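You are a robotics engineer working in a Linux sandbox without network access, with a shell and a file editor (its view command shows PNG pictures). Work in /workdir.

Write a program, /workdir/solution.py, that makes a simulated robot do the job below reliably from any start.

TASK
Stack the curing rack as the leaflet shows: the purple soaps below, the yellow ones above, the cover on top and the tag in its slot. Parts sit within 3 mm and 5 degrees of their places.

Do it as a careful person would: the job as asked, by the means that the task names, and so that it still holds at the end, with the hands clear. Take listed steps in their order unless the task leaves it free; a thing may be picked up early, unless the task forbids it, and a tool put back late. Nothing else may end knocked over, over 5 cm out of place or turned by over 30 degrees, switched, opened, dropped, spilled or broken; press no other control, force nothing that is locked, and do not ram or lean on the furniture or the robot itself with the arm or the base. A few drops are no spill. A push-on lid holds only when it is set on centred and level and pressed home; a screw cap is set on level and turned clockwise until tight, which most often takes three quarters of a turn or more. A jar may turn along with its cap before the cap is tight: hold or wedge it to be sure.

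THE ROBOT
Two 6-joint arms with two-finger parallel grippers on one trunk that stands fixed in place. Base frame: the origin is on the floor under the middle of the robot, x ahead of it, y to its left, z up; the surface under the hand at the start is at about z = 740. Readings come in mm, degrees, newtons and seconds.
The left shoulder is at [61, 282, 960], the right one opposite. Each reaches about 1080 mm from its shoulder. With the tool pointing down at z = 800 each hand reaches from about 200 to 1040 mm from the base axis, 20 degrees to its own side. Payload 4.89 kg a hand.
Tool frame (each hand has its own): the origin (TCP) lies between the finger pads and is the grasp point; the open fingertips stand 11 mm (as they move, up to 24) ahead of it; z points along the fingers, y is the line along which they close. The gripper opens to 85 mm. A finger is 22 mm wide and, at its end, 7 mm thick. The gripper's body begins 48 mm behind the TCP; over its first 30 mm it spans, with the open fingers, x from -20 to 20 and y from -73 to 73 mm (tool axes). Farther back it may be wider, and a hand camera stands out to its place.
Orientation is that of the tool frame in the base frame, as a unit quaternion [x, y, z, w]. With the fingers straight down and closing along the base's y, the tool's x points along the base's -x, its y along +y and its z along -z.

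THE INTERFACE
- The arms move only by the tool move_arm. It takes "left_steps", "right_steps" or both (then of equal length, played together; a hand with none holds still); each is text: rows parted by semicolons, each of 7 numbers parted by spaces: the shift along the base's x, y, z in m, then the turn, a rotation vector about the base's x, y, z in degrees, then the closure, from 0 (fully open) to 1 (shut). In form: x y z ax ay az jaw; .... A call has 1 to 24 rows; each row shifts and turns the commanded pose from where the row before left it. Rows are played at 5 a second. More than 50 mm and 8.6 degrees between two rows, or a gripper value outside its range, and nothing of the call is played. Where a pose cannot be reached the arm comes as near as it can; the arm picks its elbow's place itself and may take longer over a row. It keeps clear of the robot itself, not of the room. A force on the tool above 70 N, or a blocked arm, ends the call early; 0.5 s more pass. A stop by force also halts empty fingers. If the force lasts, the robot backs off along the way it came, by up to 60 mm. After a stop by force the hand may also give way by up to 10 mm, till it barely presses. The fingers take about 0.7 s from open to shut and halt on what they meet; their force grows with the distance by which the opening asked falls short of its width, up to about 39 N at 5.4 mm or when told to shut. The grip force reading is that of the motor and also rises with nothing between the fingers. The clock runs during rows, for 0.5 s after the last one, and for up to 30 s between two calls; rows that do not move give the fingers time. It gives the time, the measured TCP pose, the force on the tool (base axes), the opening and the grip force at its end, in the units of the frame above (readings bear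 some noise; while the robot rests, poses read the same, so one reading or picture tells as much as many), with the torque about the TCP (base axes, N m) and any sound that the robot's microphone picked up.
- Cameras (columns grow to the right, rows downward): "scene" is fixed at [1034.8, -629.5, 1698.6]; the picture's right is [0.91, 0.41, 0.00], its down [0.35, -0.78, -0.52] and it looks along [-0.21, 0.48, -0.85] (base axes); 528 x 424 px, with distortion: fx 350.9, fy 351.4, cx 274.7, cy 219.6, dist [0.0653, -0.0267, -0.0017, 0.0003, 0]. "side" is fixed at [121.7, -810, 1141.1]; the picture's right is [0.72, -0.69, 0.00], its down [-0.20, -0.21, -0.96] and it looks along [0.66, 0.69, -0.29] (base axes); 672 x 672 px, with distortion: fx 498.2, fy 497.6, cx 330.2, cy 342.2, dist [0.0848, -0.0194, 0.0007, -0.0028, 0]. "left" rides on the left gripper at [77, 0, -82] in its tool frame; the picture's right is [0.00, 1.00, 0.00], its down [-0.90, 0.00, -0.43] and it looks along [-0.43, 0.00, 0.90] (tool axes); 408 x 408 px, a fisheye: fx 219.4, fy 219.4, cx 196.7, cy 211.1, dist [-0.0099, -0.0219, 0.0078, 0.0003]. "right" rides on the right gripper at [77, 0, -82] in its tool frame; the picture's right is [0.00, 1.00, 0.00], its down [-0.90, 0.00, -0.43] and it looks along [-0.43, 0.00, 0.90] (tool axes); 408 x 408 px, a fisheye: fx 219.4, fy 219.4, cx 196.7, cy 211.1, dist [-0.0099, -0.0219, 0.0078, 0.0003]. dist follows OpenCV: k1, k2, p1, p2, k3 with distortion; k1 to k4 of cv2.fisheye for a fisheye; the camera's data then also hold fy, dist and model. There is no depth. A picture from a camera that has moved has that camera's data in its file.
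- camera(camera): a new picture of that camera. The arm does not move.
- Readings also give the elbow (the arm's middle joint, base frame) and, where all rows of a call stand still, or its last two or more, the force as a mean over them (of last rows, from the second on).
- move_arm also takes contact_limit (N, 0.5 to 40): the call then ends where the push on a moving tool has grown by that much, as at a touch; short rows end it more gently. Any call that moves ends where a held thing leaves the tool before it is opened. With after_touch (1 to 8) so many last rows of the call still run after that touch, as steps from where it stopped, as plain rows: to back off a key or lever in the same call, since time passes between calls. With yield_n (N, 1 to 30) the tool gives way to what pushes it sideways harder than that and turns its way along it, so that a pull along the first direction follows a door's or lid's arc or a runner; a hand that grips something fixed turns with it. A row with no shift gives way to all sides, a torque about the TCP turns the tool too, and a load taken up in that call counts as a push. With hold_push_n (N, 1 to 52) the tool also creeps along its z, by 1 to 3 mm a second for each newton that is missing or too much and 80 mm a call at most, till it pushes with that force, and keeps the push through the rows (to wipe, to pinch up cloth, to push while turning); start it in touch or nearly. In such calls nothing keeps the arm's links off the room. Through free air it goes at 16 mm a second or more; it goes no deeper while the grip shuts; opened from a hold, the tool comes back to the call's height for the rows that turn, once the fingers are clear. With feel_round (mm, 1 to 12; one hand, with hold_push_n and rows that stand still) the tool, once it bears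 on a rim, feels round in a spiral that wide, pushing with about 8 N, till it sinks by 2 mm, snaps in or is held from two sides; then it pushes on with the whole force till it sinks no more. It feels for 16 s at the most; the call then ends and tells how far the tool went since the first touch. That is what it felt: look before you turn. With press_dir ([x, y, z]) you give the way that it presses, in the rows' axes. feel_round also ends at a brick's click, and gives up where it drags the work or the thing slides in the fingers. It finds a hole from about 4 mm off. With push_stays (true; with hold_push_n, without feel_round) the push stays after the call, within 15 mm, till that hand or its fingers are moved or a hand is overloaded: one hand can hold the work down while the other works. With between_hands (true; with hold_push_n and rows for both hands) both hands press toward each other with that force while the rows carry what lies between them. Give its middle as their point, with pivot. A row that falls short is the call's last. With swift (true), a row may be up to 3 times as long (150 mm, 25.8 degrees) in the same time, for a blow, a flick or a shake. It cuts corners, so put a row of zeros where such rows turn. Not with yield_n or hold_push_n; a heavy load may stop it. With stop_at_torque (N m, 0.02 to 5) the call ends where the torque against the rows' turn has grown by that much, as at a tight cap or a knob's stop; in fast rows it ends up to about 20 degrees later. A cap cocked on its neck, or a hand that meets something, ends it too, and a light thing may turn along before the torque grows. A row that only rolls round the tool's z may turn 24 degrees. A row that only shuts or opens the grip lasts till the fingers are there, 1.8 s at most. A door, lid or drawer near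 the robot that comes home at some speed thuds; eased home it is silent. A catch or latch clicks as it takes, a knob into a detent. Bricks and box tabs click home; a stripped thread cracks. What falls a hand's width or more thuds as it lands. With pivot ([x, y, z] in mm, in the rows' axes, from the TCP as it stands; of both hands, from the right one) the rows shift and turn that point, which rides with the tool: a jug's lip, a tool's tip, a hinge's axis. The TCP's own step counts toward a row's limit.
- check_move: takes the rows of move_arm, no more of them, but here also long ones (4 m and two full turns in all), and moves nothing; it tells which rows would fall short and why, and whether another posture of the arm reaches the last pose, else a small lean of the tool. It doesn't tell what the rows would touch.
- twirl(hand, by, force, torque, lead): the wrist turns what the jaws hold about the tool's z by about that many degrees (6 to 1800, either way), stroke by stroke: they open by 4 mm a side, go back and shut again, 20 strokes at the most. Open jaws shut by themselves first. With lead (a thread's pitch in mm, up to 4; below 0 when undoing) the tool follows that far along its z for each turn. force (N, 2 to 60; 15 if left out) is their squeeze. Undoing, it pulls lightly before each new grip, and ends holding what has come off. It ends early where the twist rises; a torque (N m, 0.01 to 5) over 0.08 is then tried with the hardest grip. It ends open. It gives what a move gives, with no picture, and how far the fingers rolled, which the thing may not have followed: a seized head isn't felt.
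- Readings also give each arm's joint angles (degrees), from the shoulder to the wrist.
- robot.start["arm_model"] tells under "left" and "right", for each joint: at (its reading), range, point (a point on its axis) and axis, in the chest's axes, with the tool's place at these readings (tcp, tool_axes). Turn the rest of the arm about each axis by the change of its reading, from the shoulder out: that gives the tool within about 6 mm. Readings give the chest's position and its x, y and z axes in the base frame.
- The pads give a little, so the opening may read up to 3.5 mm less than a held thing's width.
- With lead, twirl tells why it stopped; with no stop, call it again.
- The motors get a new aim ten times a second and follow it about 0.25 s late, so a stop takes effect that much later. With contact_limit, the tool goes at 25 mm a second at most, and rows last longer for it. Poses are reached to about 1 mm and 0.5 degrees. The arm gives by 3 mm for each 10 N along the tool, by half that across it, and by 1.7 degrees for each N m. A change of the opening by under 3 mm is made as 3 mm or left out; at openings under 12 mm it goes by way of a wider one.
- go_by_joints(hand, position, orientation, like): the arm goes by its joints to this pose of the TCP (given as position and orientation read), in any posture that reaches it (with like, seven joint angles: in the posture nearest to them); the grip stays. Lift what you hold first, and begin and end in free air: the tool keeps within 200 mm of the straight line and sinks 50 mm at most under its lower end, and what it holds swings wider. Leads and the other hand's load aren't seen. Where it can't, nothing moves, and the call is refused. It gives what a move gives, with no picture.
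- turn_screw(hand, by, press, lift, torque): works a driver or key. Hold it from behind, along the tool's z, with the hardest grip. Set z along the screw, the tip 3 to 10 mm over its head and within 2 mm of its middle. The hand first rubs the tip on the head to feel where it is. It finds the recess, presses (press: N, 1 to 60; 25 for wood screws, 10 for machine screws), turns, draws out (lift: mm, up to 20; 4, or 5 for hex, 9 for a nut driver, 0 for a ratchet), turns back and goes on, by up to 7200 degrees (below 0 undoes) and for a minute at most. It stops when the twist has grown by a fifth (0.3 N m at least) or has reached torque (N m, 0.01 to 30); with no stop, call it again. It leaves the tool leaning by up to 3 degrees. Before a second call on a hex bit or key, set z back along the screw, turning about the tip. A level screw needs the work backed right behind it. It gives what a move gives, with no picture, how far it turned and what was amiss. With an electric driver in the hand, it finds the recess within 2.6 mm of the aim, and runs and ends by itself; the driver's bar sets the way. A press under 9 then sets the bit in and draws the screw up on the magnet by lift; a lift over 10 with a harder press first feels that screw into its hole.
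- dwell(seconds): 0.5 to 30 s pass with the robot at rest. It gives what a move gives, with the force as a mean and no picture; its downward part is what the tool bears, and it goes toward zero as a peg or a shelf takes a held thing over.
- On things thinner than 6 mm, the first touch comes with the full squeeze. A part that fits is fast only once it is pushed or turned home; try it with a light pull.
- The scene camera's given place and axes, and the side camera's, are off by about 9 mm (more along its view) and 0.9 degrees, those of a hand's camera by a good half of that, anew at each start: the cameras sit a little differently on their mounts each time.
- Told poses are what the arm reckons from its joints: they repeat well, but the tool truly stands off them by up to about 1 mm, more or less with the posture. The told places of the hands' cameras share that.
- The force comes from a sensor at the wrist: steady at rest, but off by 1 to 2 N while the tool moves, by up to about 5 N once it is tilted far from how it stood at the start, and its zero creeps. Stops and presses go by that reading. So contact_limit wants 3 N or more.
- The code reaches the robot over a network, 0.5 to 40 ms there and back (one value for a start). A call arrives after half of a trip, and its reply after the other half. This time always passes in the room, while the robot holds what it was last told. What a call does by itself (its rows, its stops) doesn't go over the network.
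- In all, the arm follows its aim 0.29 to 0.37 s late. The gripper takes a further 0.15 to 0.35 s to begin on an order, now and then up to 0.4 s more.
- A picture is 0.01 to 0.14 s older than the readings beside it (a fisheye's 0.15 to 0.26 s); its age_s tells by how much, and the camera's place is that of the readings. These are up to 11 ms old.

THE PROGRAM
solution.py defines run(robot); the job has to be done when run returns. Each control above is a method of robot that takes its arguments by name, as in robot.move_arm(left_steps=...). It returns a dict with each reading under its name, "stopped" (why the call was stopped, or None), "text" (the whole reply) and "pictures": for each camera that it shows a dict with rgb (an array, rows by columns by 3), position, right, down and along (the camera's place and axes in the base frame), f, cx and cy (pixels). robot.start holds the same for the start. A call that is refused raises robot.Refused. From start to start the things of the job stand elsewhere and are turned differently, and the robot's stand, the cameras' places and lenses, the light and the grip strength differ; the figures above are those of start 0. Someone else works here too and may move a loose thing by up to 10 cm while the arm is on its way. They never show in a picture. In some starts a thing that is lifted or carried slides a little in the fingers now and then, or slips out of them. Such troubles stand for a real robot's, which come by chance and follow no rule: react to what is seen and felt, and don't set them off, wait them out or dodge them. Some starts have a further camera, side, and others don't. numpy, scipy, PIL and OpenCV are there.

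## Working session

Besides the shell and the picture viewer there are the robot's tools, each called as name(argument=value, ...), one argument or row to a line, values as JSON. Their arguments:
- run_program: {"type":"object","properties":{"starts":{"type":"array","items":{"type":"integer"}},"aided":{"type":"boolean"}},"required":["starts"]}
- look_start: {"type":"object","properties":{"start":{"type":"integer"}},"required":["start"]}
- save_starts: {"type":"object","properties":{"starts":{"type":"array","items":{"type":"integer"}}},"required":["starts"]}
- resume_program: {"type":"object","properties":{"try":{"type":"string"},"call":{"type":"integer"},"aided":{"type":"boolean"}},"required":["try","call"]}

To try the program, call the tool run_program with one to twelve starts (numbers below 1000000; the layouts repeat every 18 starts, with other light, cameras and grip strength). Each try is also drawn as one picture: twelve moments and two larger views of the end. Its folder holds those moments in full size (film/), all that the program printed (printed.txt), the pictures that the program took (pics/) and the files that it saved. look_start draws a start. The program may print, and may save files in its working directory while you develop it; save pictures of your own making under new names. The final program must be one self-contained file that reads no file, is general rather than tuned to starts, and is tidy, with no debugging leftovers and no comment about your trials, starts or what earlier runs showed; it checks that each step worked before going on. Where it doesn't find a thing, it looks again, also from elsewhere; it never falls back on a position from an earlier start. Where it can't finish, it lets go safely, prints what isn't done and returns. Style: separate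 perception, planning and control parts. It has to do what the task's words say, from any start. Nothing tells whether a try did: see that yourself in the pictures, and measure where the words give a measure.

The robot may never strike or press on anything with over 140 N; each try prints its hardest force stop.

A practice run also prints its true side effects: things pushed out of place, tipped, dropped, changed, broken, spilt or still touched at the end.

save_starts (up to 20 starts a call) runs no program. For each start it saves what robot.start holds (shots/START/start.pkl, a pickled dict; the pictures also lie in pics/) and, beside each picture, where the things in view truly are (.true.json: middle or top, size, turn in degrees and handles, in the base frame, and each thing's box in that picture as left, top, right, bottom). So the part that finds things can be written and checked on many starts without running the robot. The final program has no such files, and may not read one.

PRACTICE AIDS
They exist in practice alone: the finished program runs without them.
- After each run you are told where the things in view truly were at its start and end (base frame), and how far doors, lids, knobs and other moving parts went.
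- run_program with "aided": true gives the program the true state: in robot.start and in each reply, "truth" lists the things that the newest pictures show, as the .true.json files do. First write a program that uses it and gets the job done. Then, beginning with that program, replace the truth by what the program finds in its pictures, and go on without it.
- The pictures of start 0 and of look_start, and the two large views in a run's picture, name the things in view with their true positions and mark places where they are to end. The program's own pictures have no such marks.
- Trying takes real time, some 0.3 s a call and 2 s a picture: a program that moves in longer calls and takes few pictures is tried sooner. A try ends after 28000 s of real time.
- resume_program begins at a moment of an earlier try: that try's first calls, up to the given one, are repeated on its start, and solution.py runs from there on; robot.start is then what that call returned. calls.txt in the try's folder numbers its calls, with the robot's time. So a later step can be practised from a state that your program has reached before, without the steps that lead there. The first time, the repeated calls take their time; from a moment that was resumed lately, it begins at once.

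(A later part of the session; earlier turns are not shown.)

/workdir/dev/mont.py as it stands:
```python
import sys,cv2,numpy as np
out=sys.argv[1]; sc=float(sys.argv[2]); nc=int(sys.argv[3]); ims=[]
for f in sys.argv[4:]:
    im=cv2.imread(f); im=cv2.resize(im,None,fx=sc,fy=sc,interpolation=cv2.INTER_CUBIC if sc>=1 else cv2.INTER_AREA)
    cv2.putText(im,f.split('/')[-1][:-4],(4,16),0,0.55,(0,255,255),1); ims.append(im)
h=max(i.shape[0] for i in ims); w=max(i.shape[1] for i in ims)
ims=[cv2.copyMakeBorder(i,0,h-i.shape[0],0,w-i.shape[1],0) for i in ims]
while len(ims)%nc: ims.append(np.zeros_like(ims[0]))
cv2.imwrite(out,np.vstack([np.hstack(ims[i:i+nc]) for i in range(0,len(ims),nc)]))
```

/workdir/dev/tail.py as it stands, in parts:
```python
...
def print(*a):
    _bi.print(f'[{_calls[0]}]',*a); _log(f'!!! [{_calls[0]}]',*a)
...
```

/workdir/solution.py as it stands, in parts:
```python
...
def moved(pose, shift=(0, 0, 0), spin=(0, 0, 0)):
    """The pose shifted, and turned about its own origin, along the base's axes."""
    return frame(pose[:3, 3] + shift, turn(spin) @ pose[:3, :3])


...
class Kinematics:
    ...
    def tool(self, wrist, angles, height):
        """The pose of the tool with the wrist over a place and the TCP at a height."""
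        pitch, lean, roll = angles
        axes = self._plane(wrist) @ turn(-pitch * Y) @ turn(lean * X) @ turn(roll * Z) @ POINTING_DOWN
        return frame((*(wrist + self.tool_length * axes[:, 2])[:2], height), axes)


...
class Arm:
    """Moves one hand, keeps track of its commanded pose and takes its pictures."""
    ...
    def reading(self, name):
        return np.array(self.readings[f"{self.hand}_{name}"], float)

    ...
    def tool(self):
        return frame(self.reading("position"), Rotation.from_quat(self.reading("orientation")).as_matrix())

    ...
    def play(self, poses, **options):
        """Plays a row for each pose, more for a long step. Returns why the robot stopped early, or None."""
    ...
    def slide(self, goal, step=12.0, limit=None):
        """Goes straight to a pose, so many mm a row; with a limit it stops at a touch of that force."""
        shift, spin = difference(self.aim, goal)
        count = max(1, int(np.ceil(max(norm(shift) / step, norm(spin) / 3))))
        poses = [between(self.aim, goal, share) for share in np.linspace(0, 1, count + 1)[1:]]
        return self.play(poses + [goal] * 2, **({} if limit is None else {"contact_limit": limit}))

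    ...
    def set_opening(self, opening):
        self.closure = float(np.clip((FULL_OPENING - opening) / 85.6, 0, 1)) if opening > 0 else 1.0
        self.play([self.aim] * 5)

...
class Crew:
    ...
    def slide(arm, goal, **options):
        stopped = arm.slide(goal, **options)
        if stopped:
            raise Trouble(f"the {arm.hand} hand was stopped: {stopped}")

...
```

```bash
cd /workdir && cat src/40_planning.py
```

```text
# ======================================================================================
# Planning: viewpoints, ways, grasps and the moves that bring a part to its place
# ======================================================================================

class Space:
    """The room that one arm has among the obstacles, with what it carries (in the tool frame)."""

    LINK_MARGIN = 12.0

    def __init__(self, kinematics, obstacles, hand, load=None):
        self.kinematics, self.obstacles, self.hand, self.load = kinematics, obstacles, hand, load

    def gap(self, tool, enough=15.0):
        """The least distance from the obstacles, up to `enough`."""
        moving = [self.hand.at(tool), self.kinematics.links(tool, self.kinematics.posture(tool)).grown(self.LINK_MARGIN)]
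        if self.load is not None:
            moving.append(self.load.at(tool))
        return Boxes.join(moving).gap(self.obstacles, enough)

    def shaft_gap(self, tool, enough):
        """The least gap at a pose and on the straight way up from it."""
        least = enough
        for rise in (0, 30, 60):
            least = least if least < 0 else self.gap(moved(tool, rise * lifting_way(tool)), least)
        return least

    def inward(self, point):
        return unit((self.kinematics.shoulder - point) * (1, 1, 0))

    def raised(self, tool, height):
        """The pose at no less than a height, drawn in or pushed out as far as the arm's reach demands."""
        pose = moved(tool, max(0.0, height - tool[2, 3]) * Z)
        wrist, angles, _, _ = self.kinematics.posture(pose)
        least = min(6.0, self.kinematics.posture(tool).ease) - 1e-6
        easier = self.inward(wrist) * np.sign(norm(wrist - self.kinematics.shoulder) - 550)
        for distance in range(0, 300, 10):
            pose = self.kinematics.tool(wrist + distance * easier, angles, pose[2, 3])
            if self.kinematics.posture(pose).ease >= least:
                break
        return pose

    def leg(self, start, end):
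        """Poses from one to another, with the wrist on a straight line and its angles changing evenly."""
        a, b = self.kinematics.posture(start), self.kinematics.posture(end)
        travel = max(norm(b.wrist - a.wrist), norm(end[:3, 3] - start[:3, 3]))
        count = int(np.ceil(max(travel / 20, np.abs(b.angles - a.angles).sum() / 4) - 0.01))
        return [self.kinematics.tool(a.wrist + s * (b.wrist - a.wrist), a.angles + s * (b.angles - a.angles),
                                     start[2, 3] + s * (end[2, 3] - start[2, 3]))
                for s in np.linspace(0, 1, count + 1)[1:]]

    def above(self, tool, height):
        """The height of the TCP at which the hand and its load are all above a height."""
        carried = Boxes.join([self.hand] + ([] if self.load is None else [self.load]))
        return height + tool[2, 3] - carried.at(tool).corners()[:, 2].min()

    def hover(self, tool, height):
        """A pose over another, or a little short of it, with the hand and its load above a height and in the clear."""
        lowest = self.above(tool, height)
        poses = (self.raised(moved(tool, back * self.inward(tool[:3, 3])), lowest + rise)
                 for back in (0, 50, 100) for rise in range(0, 150, 10))
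        return next((pose for pose in poses if self.gap(pose) >= 15), self.raised(tool, lowest))

    def way(self, start, goal, floor):
        """The lowest free way from pose to pose as a list of legs, or None; a long one stays above the floor."""
        at_start, at_goal = self.gap(start), self.gap(goal)
        low, ease = min(start[2, 3], goal[2, 3]), min(0.0, self.kinematics.posture(start).ease) - 3
        if norm((goal - start)[:2, 3]) > 80:
            low = max(low, self.above(start, floor), self.above(goal, floor))
        for wanted, rise in itertools.product((15.0, 6.0), range(0, 330, 30)):
            corners = [start, self.raised(start, low + rise), self.raised(goal, low + rise), goal]
            legs = [self.leg(a, b) for a, b in zip(corners, corners[1:])]
            needed = np.minimum(wanted, (at_start, wanted, at_goal)) - 0.5
            if all(self.kinematics.posture(pose).ease > ease and self.gap(pose) >= least
                   for n in (1, 0, 2) for pose, least in zip(legs[n], itertools.repeat(needed[n]))):
                return [leg for leg in legs if leg]
        return None

    def effort(self, start, goal):
        a, b = self.kinematics.posture(start), self.kinematics.posture(goal)
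        return norm(b.wrist - a.wrist) / 400 + np.abs(b.angles - a.angles).sum() / 150


def looking(eye, target, twist):
    """The pose of a tool whose camera, from a place, has a target in the clear above the fingers."""
    pointing = unit(target - eye)
    closing = unit(cross(pointing, turn(twist * Z) @ -X))
    axes = tool_axes(closing, pointing)
    return frame(eye - axes @ CAMERA_ON_TOOL[:3, 3], axes)


def viewpoint(space, now, eye, target, twists=range(-180, 180, 30), stray=200):
    """A free pose from which to look at a target, with the camera as near to a place as can be."""
    for drawn_in, rise in sorted(itertools.product(range(0, stray + 1, 40), (0, 50, 100)), key=sum):
        poses = [looking(eye + drawn_in * space.inward(eye) + rise * Z, target, twist) for twist in twists]
        for pose in sorted(poses, key=lambda p: space.effort(now, p)):
            if space.kinematics.posture(pose).ease > 8 and space.gap(pose, 30) >= 30:
                return pose
    return None


def parking(kinematics, bench):
    """The pose, drawn back from the bench and clear of the furniture, in which an idle arm waits."""
    space = Space(kinematics, bench.obstacles(), gripper(round(FULL_OPENING)))
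    poses = [kinematics.tool(kinematics.shoulder + turn(angle * Z) @ (reach, kinematics.offset, 0), (0, 0, 0), 1030)
             for angle in range(-20, 21, 10) for reach in (400, 480)]
    return max(poses, key=lambda pose: (space.gap(pose, 60), norm(pose[:3, 3] - bench.mat.position)))


Grasp = namedtuple("Grasp", "pose width cost")
MAKESHIFT = 3.0  # the cost of a grasp that is only good for fetching a part nearer


def grasps_round(shape, closing, width, spots, tilts, depths, cost=0.0):
    """Grasps that close along one axis of a part, tilted about it, with the fingertips so deep past a spot."""
    down = -Z if closing[2] == 0 else -Y
    for (rank, spot), tilt, (shallow, depth), side in itertools.product(
            enumerate(spots), tilts, enumerate(depths), (1, -1)):
        pointing = turn(tilt * closing) @ down
        pose = frame(spot + (depth - fingertip(width)) * pointing, tool_axes(side * closing, pointing))
        if Boxes.join([fingers(round(width + 8))[2:], PALM, COLLAR, HAND_CAMERA]).at(pose).gap(shape.hull, 3) > 2:
            yield Grasp(pose, width, cost + 0.35 * rank + 0.25 * shallow)


def distinct(shape, grasps):
    """The grasps without those that a symmetry of the part turns into one another."""
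    kept = []
    for grasp in sorted(grasps, key=lambda g: g.cost):
        twins = np.array([alike @ grasp.pose for alike in shape.alike])
        if all(np.abs(twins - other.pose).max((1, 2)).min() > 0.01 for other in kept):
            kept.append(grasp)
    return kept


@functools.lru_cache(maxsize=None)
def grasps_of(shape):
    tilts, origin = range(-45, 46, 15), np.zeros(3)
    if shape in SOAPS:
        quarter = (0, 15, 25, 35, 45, 55, 65, 75, 90)
        families = [(Y, 26.0, [origin], quarter, (0, -8)),
                    (X, 80.0, [origin, 12 * Z], quarter, (7, 0, -6), 0.4),
                    (Z, 58.0, [origin, 18 * X, -18 * X], quarter[:6], (7, 0, -6), 0.4)]
    elif shape is POST:
        families = [(Y, 20.0, [22 * Z, 6 * Z], (0, 15, 30, 45, 55, 70, 90), (14, 6, 0))]
    elif shape is TAG:
        families = [(X, 2.0, [2 * Z], tilts, (0, -5, -11)), (Y, 75.0, [origin], (0, 15, -15), (0, -8), 1.8)]
        families += [(Y, 75.0, [-4.5 * Z], [-np.degrees(tilt)], [(1 - 11 * np.cos(tilt)) / np.sin(tilt)], 2.0)
                     for tilt in np.radians((35, 45, 55, 90))]
    elif shape is TRAY:
        families = [(X, 25.5, [38.75 * X + 10 * Z], tilts, (6, 3, 0, -3)),
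                    (Y, 24.0, [118 * Y + 12 * Z], tilts, (6, 3, 0), MAKESHIFT)]
    else:
        families = [(X, 18.0, [36 * Z], tilts, (6, 3, 0, -3)), (Y, 79.0, [36 * Z], tilts, (6, 3, 0), 0.6)]
    grasps = itertools.chain(*(grasps_round(shape, *family) for family in families))
    return distinct(shape, [grasp for grasp in grasps
                            if fingers(round(grasp.width + 8))[:2].at(grasp.pose).gap(shape.hull, 3) > 2])


def clear_opening(grasp, play):
    """The opening at which the fingers pass a part with so much play a side."""
    return min(FULL_OPENING, max(grasp.width + 2 * play, 14.0))


def lifting_way(tool):
    """Up, as nearly as the fingers can go without sweeping sideways."""
    return unit(Z - tool[2, 1] * tool[:3, 1])


def clear_of(part, tool, margin):
    """The pose from which a tool comes down on a part: its fingertips so far above the part's top."""
    up = lifting_way(tool)
    rise = (part.hull().corners() @ up).max() - (fingers(0)[:2].at(tool).corners() @ up).min()
    return moved(tool, (rise + margin) * up)


def lifted(tool):
    """Where a tool stands once it has lifted a part off its place."""
    return moved(tool, 30 * lifting_way(tool))


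def over_part(space, bench, part, tool):
    """The pose from which a hand first looks at the part that it is to take."""
    return space.hover(tool, max(part.top + 45, bench.safe_height()))


def over_rack(space, bench, tool, margin=20):
    """The pose from which a hand first looks at the place on the rack where it is to work."""
    return space.hover(tool, max(member.top for member in bench.rack()) + margin)


def probes(shape, pose):
    """Rounds of sideways offsets to try in turn till a part goes in at a pose.

    With each comes a leeway: how high the part may seem to stop, having slid unseen in the fingers, and yet be in.
    """
    if shape is TAG:
        rings = [[(0, 1.1), (0, -1.1), (2, 0), (-2, 0), (0, 2.2), (0, -2.2)],
                 [*itertools.product((2, -2), (1.1, -1.1)), *((0, 1.1 * n) for n in (3, -3, 4, -4, 5, -5))]]
        leeways = (7.0, 7.0, 7.0)
    elif shape in SOAPS:
        rings = [[(0, 2.5), (0, -2.5)], [(0, 5), (0, -5), *itertools.product((4, -4), (0, 2.5, -2.5))]]
        leeways = (3.0, 3.0, 5.0)
    else:
        rings = [[radius * turn(stride * n * Z)[:2, 0] for n in range(count)]
                 for radius, stride, count in ((1.0, 144, 5), (2.0, 135, 8))]
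        leeways = (5.0, 5.0, 5.0)
    return [([pose[:3, :2] @ offset for offset in [(0, 0), *ring]], leeway)
            for ring, leeway in zip(([], *rings), leeways)]


Hold = namedtuple("Hold", "hand grasp tool opening cost pose")
Pair = namedtuple("Pair", "cost pick place")
Move = namedtuple("Move", "part pick place seat")


class Planner:
    """Chooses hands and grasps. A hold is a grasp of one hand on a part that rests in some pose."""

    LEAST_GAP = 1.5
    HOVER = 35.0
    EASY = 6.0  # the cost up to which a move is made without looking for a better one
    STOP = 2.0  # the cost of setting a part down on its way

    def __init__(self, bench, kinematics, hands, failed=()):
        self.bench, self.kinematics, self.hands, self.failed = bench, kinematics, hands, failed
        self.parking = {hand: parking(arm, bench) for hand, arm in kinematics.items()}
        self.known, self.barred = {}, []

    def obstacles(self, hand, without):
        idle = [arm.body(self.parking[other]) for other, arm in self.kinematics.items() if other != hand]
        return Boxes.join([self.bench.obstacles(without), *idle])

    def holds(self, part, pose, plays):
        """For each hand and grasp, the best free hold on a part in a pose, unless it is like a barred one.

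        `plays` gives the cost of each play that may be left beside the pads, the widest first.
        """
        def allowed(hold):
            return not any(hold.hand == old.hand and norm((hold.pose - old.pose)[:3, 3]) < 1
                           and np.abs(hold.tool - old.tool)[:3, :3].max() < 0.1 for old in self.barred)

        request = (part, pose.tobytes(), *plays)
        if request not in self.known:
            self.known[request] = {(hand, number): hold for hand in self.hands
                                   for number, hold in self._holds_of(hand, part, pose, plays)}
        return {key: hold for key, hold in self.known[request].items() if allowed(hold)}

    def _holds_of(self, hand, part, pose, plays):
        """Yields numbers of grasps with holds for them; a later hold for a number is a better one."""
        kinematics, obstacles, turns = self.kinematics[hand], self.obstacles(hand, [part]), part.shape.alike
        if part.shape is POST:
            turns = [alike @ frame(rotation=turn(angle * Z)) for alike in turns for angle in range(0, 360, 15)]
        spared = 3.0 * lies_thin(part.shape, pose) * Z
        for number, grasp in enumerate(grasps_of(part.shape)):
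            tools = [tool for tool in (pose @ alike @ grasp.pose for alike in turns)
                     if tool[2, 2] < -0.35 and abs(tool[2, 1]) < 0.45]
            least = np.inf
            for strain, n in sorted((self._strain(kinematics, tool), n) for n, tool in enumerate(tools)):
                if strain >= least:
                    break
                opening, risk = self._room(kinematics, obstacles, grasp, moved(tools[n], spared), plays)
                if strain + risk < least:
                    least = strain + risk
                    yield number, Hold(hand, grasp, tools[n], opening, least, pose)

    def _room(self, kinematics, obstacles, grasp, tool, plays):
        """The widest opening for which there is room round a grasp, and a cost for how tight that room is."""
        for play, cost in plays.items():
            opening = clear_opening(grasp, play)
            hand = gripper(round(grasp.width), round(opening))
            gap = Space(kinematics, obstacles, hand).shaft_gap(tool, 6.0)
            if gap >= self.LEAST_GAP:
                berth = Space(kinematics, FURNITURE.at(self.bench.mat.pose), hand).gap(tool, 20.0)
                return opening, cost + 0.12 * (6.0 - gap) + 0.15 * (20.0 - berth)
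        return None, np.inf

    def _strain(self, kinematics, tool):
        """What a pose and the hover above it ask of an arm; infinite where it can't take them."""
        posture = kinematics.posture(tool)
        if posture.ease < 2:
            return np.inf
        ease = min(posture.ease, kinematics.posture(moved(tool, self.HOVER * Z)).ease)
        if ease < 0:
            return np.inf
        tilt = np.degrees(np.arccos(np.clip(-tool[2, 2], -1, 1)))
        return (tilt / 50) ** 2 + max(0.0, 14 - ease) / 7 + abs(posture.angles[2]) / 400

    def picks(self, part):
        """The holds on a part where it rests; those like the ones that have failed cost more."""
        def penalty(hold):
            return sum(2.0 if old.grasp is hold.grasp else 1.2 for old in self.failed
                       if old.hand == hold.hand and old.grasp.width == hold.grasp.width
                       and norm((old.pose - hold.pose)[:3, 3]) < 10 and old.tool[:3, 2] @ hold.tool[:3, 2] > 0.9)

        return {key: hold._replace(cost=hold.cost + penalty(hold))
                for key, hold in self.holds(part, part.pose, {7.0: 0.0, 4.0: 0.5, 2.0: 3.5}).items()}

    def places(self, part, pose):
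        """The holds with which a part can be seated in a pose."""
        return {key: hold for key, hold in self.holds(part, pose, {4.0: 0.0}).items() if hold.grasp.cost < MAKESHIFT}

    def stops(self, part, pose):
        """The holds with which a part can be set down in a pose and taken up again."""
        return self.holds(part, pose, {7.0: 0.0})

    @staticmethod
    def pair(picks, places):
        """The cheapest pick and place with the same hand and grasp."""
        pairs = [Pair(picks[key].cost + places[key].cost + picks[key].grasp.cost, picks[key], places[key])
                 for key in sorted(picks.keys() & places.keys())]
        return min(pairs, key=lambda pair: pair.cost, default=Pair(np.inf, None, None))

    def next_move(self, seats):
        """The next move towards filling one of the seats for which the arm has free ways, or None."""
        for _ in range(40):
            move = self._choose(seats)
            blocked = move and self._blocked(move)
            if not blocked:
                return move
            self.barred.append(blocked)
        return None

    def _blocked(self, move):
        """The hold of a move that the arm can't get to from its parking pose, or back from; else None."""
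        bench, (part, pick, place, seat) = self.bench, move
        kinematics, home = self.kinematics[pick.hand], self.parking[pick.hand]
        wide, narrow = (Space(kinematics, self.obstacles(pick.hand, []), gripper(round(opening)))
                        for opening in (FULL_OPENING, pick.opening))
        loaded = Space(kinematics, self.obstacles(pick.hand, [part]), gripper(round(pick.grasp.width)),
                       part.shape.hull.at(inverse(pick.tool) @ part.pose))
        first, last = over_part(wide, bench, part, pick.tool), moved(place.tool, 30 * Z)
        third = over_rack(loaded, bench, place.tool) if seat else last
        trips = [(pick, wide, home, first), (pick, narrow, first, clear_of(part, pick.tool, 8)),
                 (pick, loaded, lifted(pick.tool), home), (place, loaded, home, third), (place, loaded, third, last)]
        return next((hold for hold, space, start, goal in trips
                     if space.way(start, goal, bench.safe_height()) is None), None)

    def _choose(self, seats):
        """The cheapest move towards filling one of the seats. What lies on a deck is taken first."""
        parts = self.bench.loose(seats[0].shape)
        for part in self.bench.clutter():
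            move = self._fill([part], seats) if part in parts else None
            move = move or self._set_aside(part)
            if move:
                return move
        return (self._fill(parts, seats) or self._unblock(parts, seats)) if parts else None

    def _fill(self, parts, seats):
        """The best move of one of the parts straight into a seat, or to a stop on the way there."""
        picks = {part: self.picks(part) for part in parts}
        places = {seat: self.places(parts[0], self.bench.place_of(seat)) for seat in seats}
        least, best = np.inf, None
        for part, seat in itertools.product(parts, seats):
            cost, pick, place = self.pair(picks[part], places[seat])
            cost += norm(part.position - self.bench.place_of(seat)[:3, 3]) / 500
            if cost < least:
                least, best = cost, Move(part, pick, place, seat)
        places = [holds for holds in places.values() if holds]
        takeable = [part for part in parts if picks[part] and places]
        for part in sorted(takeable, key=lambda part: min(hold.cost for hold in picks[part].values())):
            if least < self.EASY + self.STOP * (best is not None and best.seat is None):
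                break
            cost, first = self._regrasp(part, picks[part], places)
            if cost < least:
                least, best = cost, Move(part, first.pick, first.place, None)
        return best

    def _regrasp(self, part, picks, places):
        """The cost of the best route to a seat by way of one or two stops, and the pair of holds that begins it."""
        reached, onward, best = [], [], (np.inf, None)
        for number, poses in enumerate(self.resting_places(part)):
            for there in (self.stops(part, pose) for pose in poses):
                first, last = self.pair(picks, there), min(self.pair(there, holds).cost for holds in places)
                reached += [(first, there, last)] if first.pick else []
                onward += [(there, last)] if last < np.inf else []
            routes = [(first.cost + last + self.STOP, first) for first, _, last in reached]
            if number >= 2:
                routes += [(first.cost + self.pair(here, there).cost + last + 2.5 * self.STOP, first)
                           for (first, here, _), (there, last) in itertools.product(reached, onward)]
            best = min(routes + [best], key=lambda route: route[0])
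            if best[0] < (self.EASY + self.STOP if number < 2 else np.inf):
                break
        return best

    def _set_aside(self, part, avoided=()):
        """A move of a part to an open place, far from the avoided ones."""
        picks = self.picks(part)
        for poses in self.resting_places(part, avoided) if picks else []:
            best = min((self.pair(picks, self.stops(part, pose)) for pose in poses), key=lambda pair: pair.cost)
            if best.pick:
                return Move(part, best.pick, best.place, None)
        return None

    def _unblock(self, parts, seats):
        """A move that takes away the loose thing which keeps the hands most from the parts, or from the seats."""
        def options(without):
            planner = copy.copy(self)
            planner.bench, planner.known = copy.copy(self.bench), {}
            planner.bench.parts = [part for part in self.bench.parts if part is not without]
            return np.array([sum(len(planner.picks(part)) for part in parts),
                             sum(len(planner.places(parts[0], self.bench.place_of(seat))) for seat in seats)])

        wanted = parts + [Part(seat.shape, self.bench.place_of(seat)) for seat in seats]
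        hulls, now = Boxes.join(part.hull() for part in wanted), options(None)
        gains = {other: (options(other) - now)[now.argmin()]
                 for other in self.bench.loose() if other.hull().gap(hulls, 120) < 120}
        blockers = sorted((other for other in gains if gains[other] > 0), key=lambda other: -gains[other])
        return next(filter(None, (self._set_aside(other, wanted) for other in blockers)), None)

    def resting_places(self, part, avoided=()):
        """Groups of poses in which a part could be set down: empty holders, then open spots; the handiest first."""
        bench, mat = self.bench, self.bench.mat.pose
        others = Boxes.join([bench.obstacles(without=[part])[2:],
                             *(other.hull().grown(70) for other in avoided if other is not part)])
        for stand in bench.stands:
            if stand.shape is HOLDERS.get(part.shape) and all(
                    norm(other.position - stand.position) > (110 if other in avoided else 15) for other in bench.parts):
                yield [stand.pose]
        stances = part.shape.stances[1:] if part.shape in HOLDERS else part.shape.stances[:2]
        yaws = range(0, 360 if part.shape is TAG else 180, 30)
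        half = min(0.4 * norm(part.shape.size[:2]), 70)
        spots = []
        for x, y in itertools.product(range(-140, 141, 35), range(-560, 561, 35)):
            spot = mat @ frame((x, y, 0 if abs(y) < MAT_HALF[1] else -MAT_THICKNESS))
            room = Boxes.spanning([span(half, half, (1, 60))]).at(spot).gap(others, 50)
            way = norm(spot[:3, 3] - bench.base.position) + norm(spot[:3, 3] - part.position) / 2
            spots += [(way - 6 * room, spot)] if room > 12 else []
        taken = []
        for _, spot in sorted(spots, key=lambda entry: entry[0]):
            if len(taken) < 12 and all(norm(spot[:3, 3] - other) > 65 for other in taken):
                poses = [spot @ frame(rotation=turn(yaw * Z)) @ stance for stance in stances for yaw in yaws]
                poses = [pose for pose in poses if self._rests(part.shape.hull.at(pose), others)]
                if poses:
                    taken.append(spot[:3, 3])
                    yield poses

    def _rests(self, hull, others):
        """Whether a hull lies firmly on the mat or wholly beside one of its ends, and clear of other things."""
        corners = apply(inverse(self.bench.mat.pose), hull.corners())[:, :2]
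        core = 0.6 * corners + 0.4 * corners.mean(0)
        firm = (np.abs(core) < MAT_HALF).all() or (np.abs(np.abs(corners) - (0, 525)) < (190, 85)).all()
        return firm and hull.gap(others, 12) >= 12
```

```bash
cd /workdir && ls runs/037_start218/pics | tail -80 | head -40; ls runs/039_start218/film | head -20; grep -n "tray" runs/037_start218/log.txt | cut -c1-220 | head -20
```

```text
774_left.json
774_left.png
776_left.json
776_left.png
780_left.json
780_left.png
782_left.json
782_left.png
784_left.json
784_left.png
786_left.json
786_left.png
788_left.json
788_left.png
790_left.json
790_left.png
792_left.json
792_left.png
794_left.json
794_left.png
796_left.json
796_left.png
798_left.json
798_left.png
800_left.json
800_left.png
803_left.json
803_left.png
806_left.json
806_left.png
808_left.json
808_left.png
810_left.json
810_left.png
812_left.json
812_left.png
814_left.json
814_left.png
816_left.json
816_left.png
00_655s.png
01_655s.png
02_655s.png
03_655s.png
04_655s.png
05_655s.png
06_672s.png
07_672s.png
08_672s.png
09_672s.png
10_672s.png
11_672s.png
95:move [248] t921 tray [451. 795. 749.] tray left 25.5 [ 0. -0. -1.] [-0.  0. -1.] cpu1
97:     v68 tray: e0.82 c0.94 n773 [-0.28  0.59 -0.09] [-0.01  0.01 -0.2 ]
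98:     v69 tray: e0.78 c0.94 n657 [ 0.12 -0.16 -0.02] [-0.02  0.02 -0.05]
100:     v70 tray: e0.85 c0.88 n512 [-1.93  0.12  0.04] [ 0.01 -0.31  0.14]
101:     v70 tray: e0.85 c0.88 n512 [-1.87  0.13  0.02] [-0.   -0.39  0.13]
102:     v70 hand tray: e0.64 c0.86 n509 
105:   hand left [561.1 446.8 911.2] [-0.01  0.   -1.  ] [ 0.71  0.7  -0.  ] 25.7 tray
107:     v71 tray: e0.79 c0.94 n512 [-1.8   0.14  0.22] [ 0.01 -0.27  0.15]
108:     v71 tray: e0.81 c0.94 n512 [-1.79  0.14  0.16] [ 0.   -0.36  0.15]
109:     v71 hand tray: e0.63 c0.90 n509 
179:move [413] t1631 tray [450. 797. 749.] tray left 25.5 [ 0.36 -0.35 -0.87] [-0.37  0.34 -0.87] cpu2
181:     v119 tray: e0.82 c0.91 n692 [-0.39  1.38 -0.09] [ 0.    0.03 -0.03]
182:     v120 tray: e0.81 c0.92 n615 [-0.14  0.22 -0.05] [-0.    0.04  0.12]
183:     v121 tray: e0.81 c0.86 n591 [0.99 0.05 0.58] [-0.   -0.04 -0.03]
184:     v121 tray: e0.80 c0.86 n589 [0.98 0.07 0.52] [-0.   -0.05 -0.04]
185:     v121 hand tray: e0.71 c0.84 n588 
187:     v122 tray: e0.81 c0.86 n590 [0.92 0.07 0.63] [-0.01  0.01 -0.04]
188:     v122 tray: e0.81 c0.86 n590 [0.91 0.07 0.63] [-0.02  0.02 -0.04]
189:     v122 hand tray: e0.71 c0.83 n588 
192:     v123 tray: e0.79 c0.92 n643 [ 0.53  0.34 -0.1 ] [-0.27  0.06  0.13]
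```

```bash
cd /workdir && python3 dev/mont.py tmp/a.png 2 2 runs/037_start218/pics/258_left.png runs/037_start218/pics/265_left.png; ls runs/037_start218/pics | grep -E "^2[56]"
```

```text
251_left.json
251_left.png
254_left.json
254_left.png
261_left.json
261_left.png
264_left.json
264_left.png
267_left.json
267_left.png[ WARN:0@0.011] global loadsave.cpp:275 findDecoder imread_('runs/037_start218/pics/258_left.png'): can't open/read file: check file path/integrity
Traceback (most recent call last):
  File "/workdir/dev/mont.py", line 4, in <module>
    im=cv2.imread(f); im=cv2.resize(im,None,fx=sc,fy=sc,interpolation=cv2.INTER_CUBIC if sc>=1 else cv2.INTER_AREA)
                         ~~~~~~~~~~^^^^^^^^^^^^^^^^^^^^^^^^^^^^^^^^^^^^^^^^^^^^^^^^^^^^^^^^^^^^^^^^^^^^^^^^^^^^^^^^
cv2.error: OpenCV(4.12.0) /io/opencv/modules/imgproc/src/resize.cpp:4208: error: (-215:Assertion failed) !ssize.empty() in function 'resize'
```

View /workdir/tmp/a.png

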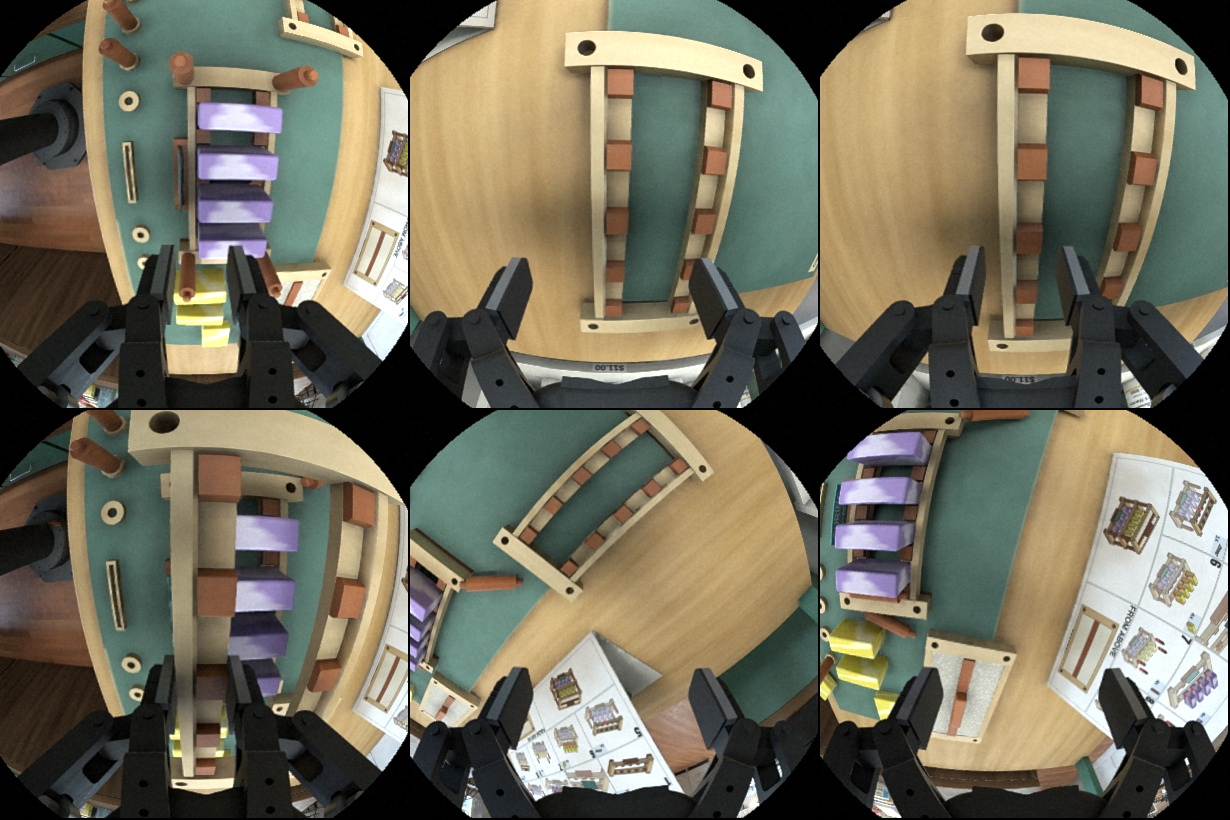

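```bash
cd /workdir && cat > dev/e9.py <<'EOF'

def run(robot):
    arm=Arm(robot,'left'); wide=arm.opening; low=arm.aim.copy()
    rng=np.random.default_rng(1)
    def heard(tag):
        t=arm.readings['text']
        if 'heard' in t:
            print(tag,np.round(arm.tool[:3,3],1),arm.opening,arm.reading('ft_force'),arm.reading('ft_torque'),t[t.index('heard'):][:40])
            return True
    for k in range(40):
        arm.slide(moved(low,(*rng.normal(0,0.3,2),rng.normal(0,0.5))))
        arm.set_opening(0)
        if heard(f'shut {k}'): return
        arm.play([arm.aim]*8)
        if heard(f'wait {k}'): return
        arm.set_opening(wide)
        if heard(f'open {k}'): return
    print('no event')
EOF
cat src/*.py dev/e9.py > solution.py
```

```text
(no output)
```

resume_program(
  try="037_start218",
  call=259,
)

```text
start 218: the program ran to its end; ended at 665 s after 6 calls; force stops 1, the hardest at 70 N; side effects: wj rack deck is still touched; picture: runs/040_start218/film.png
truly, at the start (base frame, mm): curing rack base middle [588.0, 474.0, 766.0], turned -45.0 degrees; fresh lavender soap middle [436.0, 576.0, 778.0], turned -42.0 degrees; rack post middle [433.0, 454.0, 795.0], turned -45.0 degrees; fresh lavender soap middle [242.0, 603.0, 762.0], turned -174.0 degrees; rack post middle [395.0, 493.0, 795.0], turned -45.0 degrees; fresh lavender soap middle [411.0, 654.0, 762.0], turned -139.0 degrees; rack post middle [356.0, 532.0, 795.0], turned -45.0 degrees; fresh lavender soap middle [309.0, 762.0, 762.0], turned 156.0 degrees; rack post middle [317.0, 571.0, 795.0], turned -45.0 degrees; fresh lemongrass soap middle [689.0, 320.0, 778.0], turned -42.0 degrees; rack post middle [567.0, 319.0, 795.0], turned -45.0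 degrees; fresh lemongrass soap middle [732.0, 278.0, 778.0], turned -47.0 degrees; rack post middle [606.0, 280.0, 795.0], turned -45.0 degrees; fresh lemongrass soap middle [701.0, 117.0, 761.0], turned -135.0 degrees; rack post middle [645.0, 241.0, 795.0], turned -45.0 degrees; fresh lemongrass soap middle [839.0, 221.0, 762.0], turned -139.0 degrees
truly, at the end (base frame, mm): curing rack base middle [582.0, 470.0, 766.0], turned -44.0 degrees; fresh lavender soap middle [531.0, 521.0, 800.0], turned -45.0 degrees; rack post middle [425.0, 544.0, 797.0], turned -59.0 degrees; fresh lavender soap middle [633.0, 420.0, 800.0], turned -44.0 degrees; rack post middle [392.0, 486.0, 795.0], turned -42.0 degrees; fresh lavender soap middle [564.0, 487.0, 800.0], turned -44.0 degrees; rack post middle [353.0, 525.0, 795.0], turned -48.0 degrees; fresh lavender soap middle [599.0, 453.0, 800.0], turned -45.0 degrees; rack post middle [313.0, 563.0, 795.0], turned -45.0 degrees; fresh lemongrass soap middle [688.0, 318.0, 778.0], turned -42.0 degrees; rack post middle [675.0, 393.0, 793.0], turned -58.0 degrees; fresh lemongrass soap middle [731.0, 275.0, 778.0], turned -47.0 degrees; rack post middle [1331.0, -161.0, 941.0], turned -144.0 degrees; fresh lemongrass soap middle [701.0, 113.0, 760.0], turned -135.0 degrees; rack post middle [530.0, 640.0, 759.0], turned -37.0 degrees; fresh lemongrass soap middle [839.0, 219.0, 762.0], turned -82.0 degrees
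shut 1 [480.7 827.  779.1] 25.7 [ 0.   0.8 -1.3] [-0.1  -0.06 -0.02] heard: thud, thud, thud
stops so far: 1,
```

```bash
cd /workdir
cat > dev/e9.py <<'EOF'

def run(robot):
    arm=Arm(robot,'left'); wide=arm.opening; low=arm.aim.copy()
    rng=np.random.default_rng(1)
    def heard(tag):
        t=arm.readings['text']
        if 'heard' in t or arm.readings['stopped']:
            print(tag,np.round(arm.tool[:3,3],1),arm.opening,arm.reading('ft_force'),arm.reading('ft_torque'),arm.readings['stopped'],t[t.index('heard'):][:40] if 'heard' in t else '')
            return True
    def cycles(name,low,n):
        for k in range(n):
            arm.slide(moved(low,(*rng.normal(0,0.3,2),rng.normal(0,0.5))))
            arm.set_opening(0)
            if heard(f'{name} shut {k}'): return True
            arm.play([arm.aim]*8)
            if heard(f'{name} wait {k}'): return True
            if k in (0,n-1): print(name,k,arm.opening,arm.reading('ft_force'),arm.reading('ft_torque'))
            arm.set_opening(wide)
            if heard(f'{name} open {k}'): return True
        print(name,'no event')
    across=low[:3,1]*np.sign(low[:3,1]@np.array([-1,-1,0]))
    other=moved(low,77.5*across)
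    arm.slide(moved(low,35*Z)); arm.slide(moved(other,35*Z)); arm.slide(other,step=4,limit=8)
    if cycles('other wall',other,15): return
    arm.slide(moved(other,35*Z)); arm.slide(moved(low,35*Z)); arm.slide(moved(low,5*Z),step=4,limit=8)
    if cycles('higher',moved(low,5*Z),15): return
    if cycles('same',low,15): return
EOF
cat src/*.py dev/e9.py > solution.py
```

```text
(no output)
```

resume_program(
  try="037_start218",
  call=259,
)

```text
start 218: the program ran to its end; ended at 667 s after 6 calls; force stops 0; side effects: wj rack deck is still touched; picture: runs/041_start218/film.png
truly, at the start (base frame, mm): curing rack base middle [588.0, 474.0, 766.0], turned -45.0 degrees; fresh lavender soap middle [436.0, 576.0, 778.0], turned -42.0 degrees; rack post middle [433.0, 454.0, 795.0], turned -45.0 degrees; fresh lavender soap middle [242.0, 603.0, 762.0], turned -174.0 degrees; rack post middle [395.0, 493.0, 795.0], turned -45.0 degrees; fresh lavender soap middle [411.0, 654.0, 762.0], turned -139.0 degrees; rack post middle [356.0, 532.0, 795.0], turned -45.0 degrees; fresh lavender soap middle [309.0, 762.0, 762.0], turned 156.0 degrees; rack post middle [317.0, 571.0, 795.0], turned -45.0 degrees; fresh lemongrass soap middle [689.0, 320.0, 778.0], turned -42.0 degrees; rack post middle [567.0, 319.0, 795.0], turned -45.0 degrees; fresh lemongrass soap middle [732.0, 278.0, 778.0], turned -47.0 degrees; rack post middle [606.0, 280.0, 795.0], turned -45.0 degrees; fresh lemongrass soap middle [701.0, 117.0, 761.0], turned -135.0 degrees; rack post middle [645.0, 241.0, 795.0], turned -45.0 degrees; fresh lemongrass soap middle [839.0, 221.0, 762.0], turned -139.0 degrees
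truly, at the end (base frame, mm): curing rack base middle [585.0, 472.0, 766.0], turned -43.0 degrees; fresh lavender soap middle [534.0, 522.0, 800.0], turned -43.0 degrees; rack post middle [412.0, 522.0, 759.0], turned -80.0 degrees; fresh lavender soap middle [638.0, 422.0, 800.0], turned -43.0 degrees; rack post middle [392.0, 487.0, 795.0], turned -47.0 degrees; fresh lavender soap middle [568.0, 488.0, 800.0], turned -43.0 degrees; rack post middle [353.0, 526.0, 795.0], turned -41.0 degrees; fresh lavender soap middle [603.0, 456.0, 800.0], turned -43.0 degrees; rack post middle [314.0, 565.0, 795.0], turned -43.0 degrees; fresh lemongrass soap middle [688.0, 318.0, 778.0], turned -42.0 degrees; rack post middle [666.0, 394.0, 793.0], turned -42.0 degrees; fresh lemongrass soap middle [731.0, 275.0, 778.0], turned -47.0 degrees; rack post middle [626.0, 294.0, 759.0], turned 8.0 degrees; fresh lemongrass soap middle [701.0, 111.0, 760.0], turned -135.0 degrees; rack post middle [520.0, 651.0, 759.0], turned -56.0 degrees; fresh lemongrass soap middle [839.0, 219.0, 762.0], turned -81.0 degrees
other wall wait 0 [423.7 768.4 776.4] 25.7 [ 0.1  0.3 -0.8] [-0.11  0.03  0.  ] None heard: thud, thud, thud
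```

```bash
cd /workdir && cat > dev/e9.py <<'EOF'

def run(robot):
    arm=Arm(robot,'left'); wide=arm.opening; low=arm.aim.copy()
    def heard(tag):
        t=arm.readings['text']
        print(tag,arm.readings['clock'],np.round(arm.tool[:3,3],1),arm.opening,arm.reading('ft_force'),arm.reading('ft_torque'),arm.readings['stopped'],t[t.index('heard'):][:40] if 'heard' in t else '')
        return 'heard' in t or arm.readings['stopped']
    across=low[:3,1]*np.sign(low[:3,1]@np.array([-1,-1,0]))
    arm.play([arm.aim]*24*3)
    if heard('idle'): return
    for d in (8,9,10,-5,-6,-7,-8,-9,-10):
        arm.slide(moved(low,d*across),step=1); arm.play([arm.aim]*5)
        if heard(f'push {d}'): return
    arm.slide(moved(low,-2*across),step=2)
    for k in range(6):
        arm.set_opening(0); arm.play([arm.aim]*8)
        if heard(f'shut {k}'): return
        arm.set_opening(wide)
EOF
cat src/*.py dev/e9.py > solution.py
```

```text
(no output)
```

resume_program(
  try="037_start218",
  call=259,
)

```text
start 218: the program ran to its end; ended at 744 s after 40 calls; force stops 0; side effects: none; picture: runs/042_start218/film.png
truly, at the start (base frame, mm): curing rack base middle [588.0, 474.0, 766.0], turned -45.0 degrees; fresh lavender soap middle [436.0, 576.0, 778.0], turned -42.0 degrees; rack post middle [433.0, 454.0, 795.0], turned -45.0 degrees; fresh lavender soap middle [242.0, 603.0, 762.0], turned -174.0 degrees; rack post middle [395.0, 493.0, 795.0], turned -45.0 degrees; fresh lavender soap middle [411.0, 654.0, 762.0], turned -139.0 degrees; rack post middle [356.0, 532.0, 795.0], turned -45.0 degrees; fresh lavender soap middle [309.0, 762.0, 762.0], turned 156.0 degrees; rack post middle [317.0, 571.0, 795.0], turned -45.0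 degrees; fresh lemongrass soap middle [689.0, 320.0, 778.0], turned -42.0 degrees; rack post middle [567.0, 319.0, 795.0], turned -45.0 degrees; fresh lemongrass soap middle [732.0, 278.0, 778.0], turned -47.0 degrees; rack post middle [606.0, 280.0, 795.0], turned -45.0 degrees; fresh lemongrass soap middle [701.0, 117.0, 761.0], turned -135.0 degrees; rack post middle [645.0, 241.0, 795.0], turned -45.0 degrees; fresh lemongrass soap middle [839.0, 221.0, 762.0], turned -139.0 degrees
truly, at the end (base frame, mm): curing rack base middle [588.0, 471.0, 766.0], turned -45.0 degrees; fresh lavender soap middle [538.0, 522.0, 800.0], turned -45.0 degrees; rack post middle [507.0, 543.0, 793.0], turned -59.0 degrees; fresh lavender soap middle [638.0, 421.0, 800.0], turned -45.0 degrees; rack post middle [394.0, 492.0, 795.0], turned -45.0 degrees; fresh lavender soap middle [571.0, 489.0, 800.0], turned -44.0 degrees; rack post middle [355.0, 531.0, 795.0], turned -45.0 degrees; fresh lavender soap middle [600.0, 459.0, 803.0], turned -43.0 degrees; rack post middle [316.0, 570.0, 795.0], turned -45.0 degrees; fresh lemongrass soap middle [689.0, 320.0, 778.0], turned -42.0 degrees; rack post middle [659.0, 409.0, 789.0], turned 135.0 degrees; fresh lemongrass soap middle [731.0, 278.0, 778.0], turned -47.0 degrees; rack post middle [659.0, 327.0, 759.0], turned 146.0 degrees; fresh lemongrass soap middle [701.0, 116.0, 760.0], turned -135.0 degrees; rack post middle [582.0, 641.0, 759.0], turned -54.0 degrees; fresh lemongrass soap middle [839.0, 221.0, 762.0], turned -72.0 degrees
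idle 671.0 [477.9 823.5 776.6] 39.6 [0.1 1.5 0.8] [-0.26  0.    0.  ] None 
push 8 675.4 [472.  817.9 776.8] 40.0 [0.2 1.4 0.2] [-0.12 -0.06  0.01] None 
push 9 678.5 [471.5 816.8 776.9] 39.6 [ 0.3  0.2 -0.8] [ 0.01 -0.02  0.02] None 
push 10 681.4 [470.8 816.6 776.8] 40.0 [ 0.9  0.7 -0.7] [-0.05  0.04  0.01] None 
push -5 687.4 [481.3 826.8 776.4] 40.0 [-1.2  0.3 -0.4] [-0.19 -0.14 -0.01] None 
push -6 690.3 [482.  827.4 776.7] 40.0 [-1.5  0.  -0.2] [-0.13 -0.08 -0.02] None 
push -7 693.2 [482.4 828.4 776.8] 40.0 [-0.5  0.  -0.3] [-0.15  0.   -0.03] None 
push -8 696.1 [483.2 828.4 777.1] 40.0 [-1.1  0.2 -0.2] [-0.14 -0.11 -0.02] None 
push -9 699.3 [483.9 829.7 776.9] 40.0 [-0.6  0.2 -0.9] [-0.14 -0.04 -0.01] None 
push -10 702.2 [484.4 830.9 777. ] 40.0 [-0.4 -0.5 -0.5] [-0.03 -0.02 -0.01] None 
shut 0 708.7 [479.3 825.  776.2] 25.7 [ 0.7  0.4 -0.5] [-0.07 -0.02 -0.03] None 
shut 1 715.3 [479.1 824.8 776.7] 25.7 [ 0.4  0.2 -0.3] [0.09 0.14 0.01] None 
shut 2 722.3 [479.1 824.8 776.5] 25.7 [-0.5 -0.1 -0.7] [-0.06 -0.12 -0.04] None 
shut 3 728.7 [479.1 824.8 776.3] 25.7 [-0.8  0.8 -1. ] [-0.21 -0.09 -0.03] None 
shut 4 735.3 [479.1 824.8 777.3] 25.7 [-1.  -0.3 -0.6] [ 0.04 -0.09  0.04] None 
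shut 5 741.9 [479.1 824.8 777.3] 25.7 [-2.1  0.5  0.6] [-0.32 -0.23 -0.08] None
```

View /workdir/runs/042_start218/film.png

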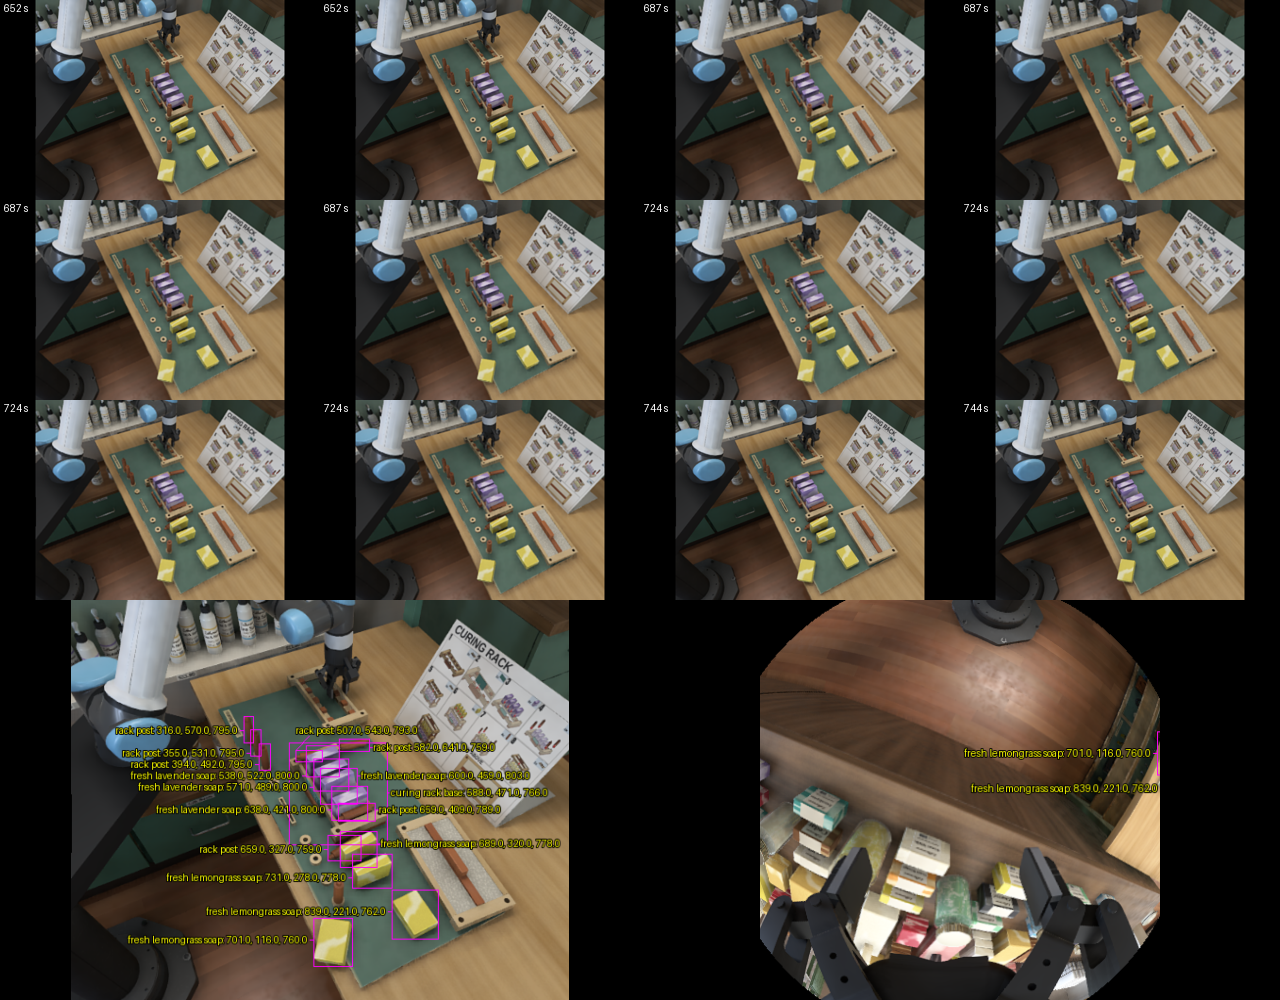

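```bash
cd /workdir && ls runs/042_start218/film; ls runs/037_start218/film; sed -n 1,100p runs/037_start218/log.txt | grep -E "^move|Trouble" | cut -c1-200
```

```text
00_652s.png
01_652s.png
02_687s.png
03_687s.png
04_687s.png
05_687s.png
06_724s.png
07_724s.png
08_724s.png
09_724s.png
10_744s.png
11_744s.png
00_0s.png
01_46s.png
02_153s.png
03_223s.png
04_317s.png
05_498s.png
06_692s.png
07_1092s.png
08_1279s.png
09_1498s.png
10_1882s.png
11_2181s.png
move [39] t278 tag [496. 383. 769.] tag left 2.0 [-0. -0. -1.] [-0.  0. -1.] cpu1
move [62] t370 purple soap [436. 576. 778.] purple soap 4 left 26.0 [-0.17 -0.19 -0.97] [-0.18 -0.18 -0.97] cpu4
move [82] t423 purple soap [410. 653. 762.] purple soap 3 left 80.0 [-0.66 -0.24 -0.71] [-0.5   0.5  -0.71] cpu3
move [105] t484 purple soap [309. 761. 762.] purple soap 2 left 80.0 [-0.46  0.34 -0.82] [-0.58  0.58 -0.57] cpu1
move [126] t555 purple soap [241. 601. 765.] None left 58.0 [ 0.04 -0.55 -0.83] [-0.15 -0.55 -0.82] cpu13
move [142] t606 purple soap [366. 652. 762.] purple soap 1 left 80.0 [-0.79  0.21 -0.57] [-0.4   0.41 -0.82] cpu1
move [165] t680 post [605. 279. 795.] lower post 4 left 20.0 [-0. -0. -1.] [-0.  0. -1.] cpu9
move [185] t739 post [433. 454. 795.] lower post 3 left 20.0 [-0.22 -0.13 -0.97] [-0.23 -0.13 -0.97] cpu7
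move [205] t803 post [567. 318. 795.] lower post 2 left 20.0 [ 0. -0. -1.] [-0.  0. -1.] cpu6
move [225] t862 post [644. 240. 795.] lower post 1 left 20.0 [-0. -0. -1.] [-0.  0. -1.] cpu5
move [248] t921 tray [451. 795. 749.] tray left 25.5 [ 0. -0. -1.] [-0.  0. -1.] cpu1
```

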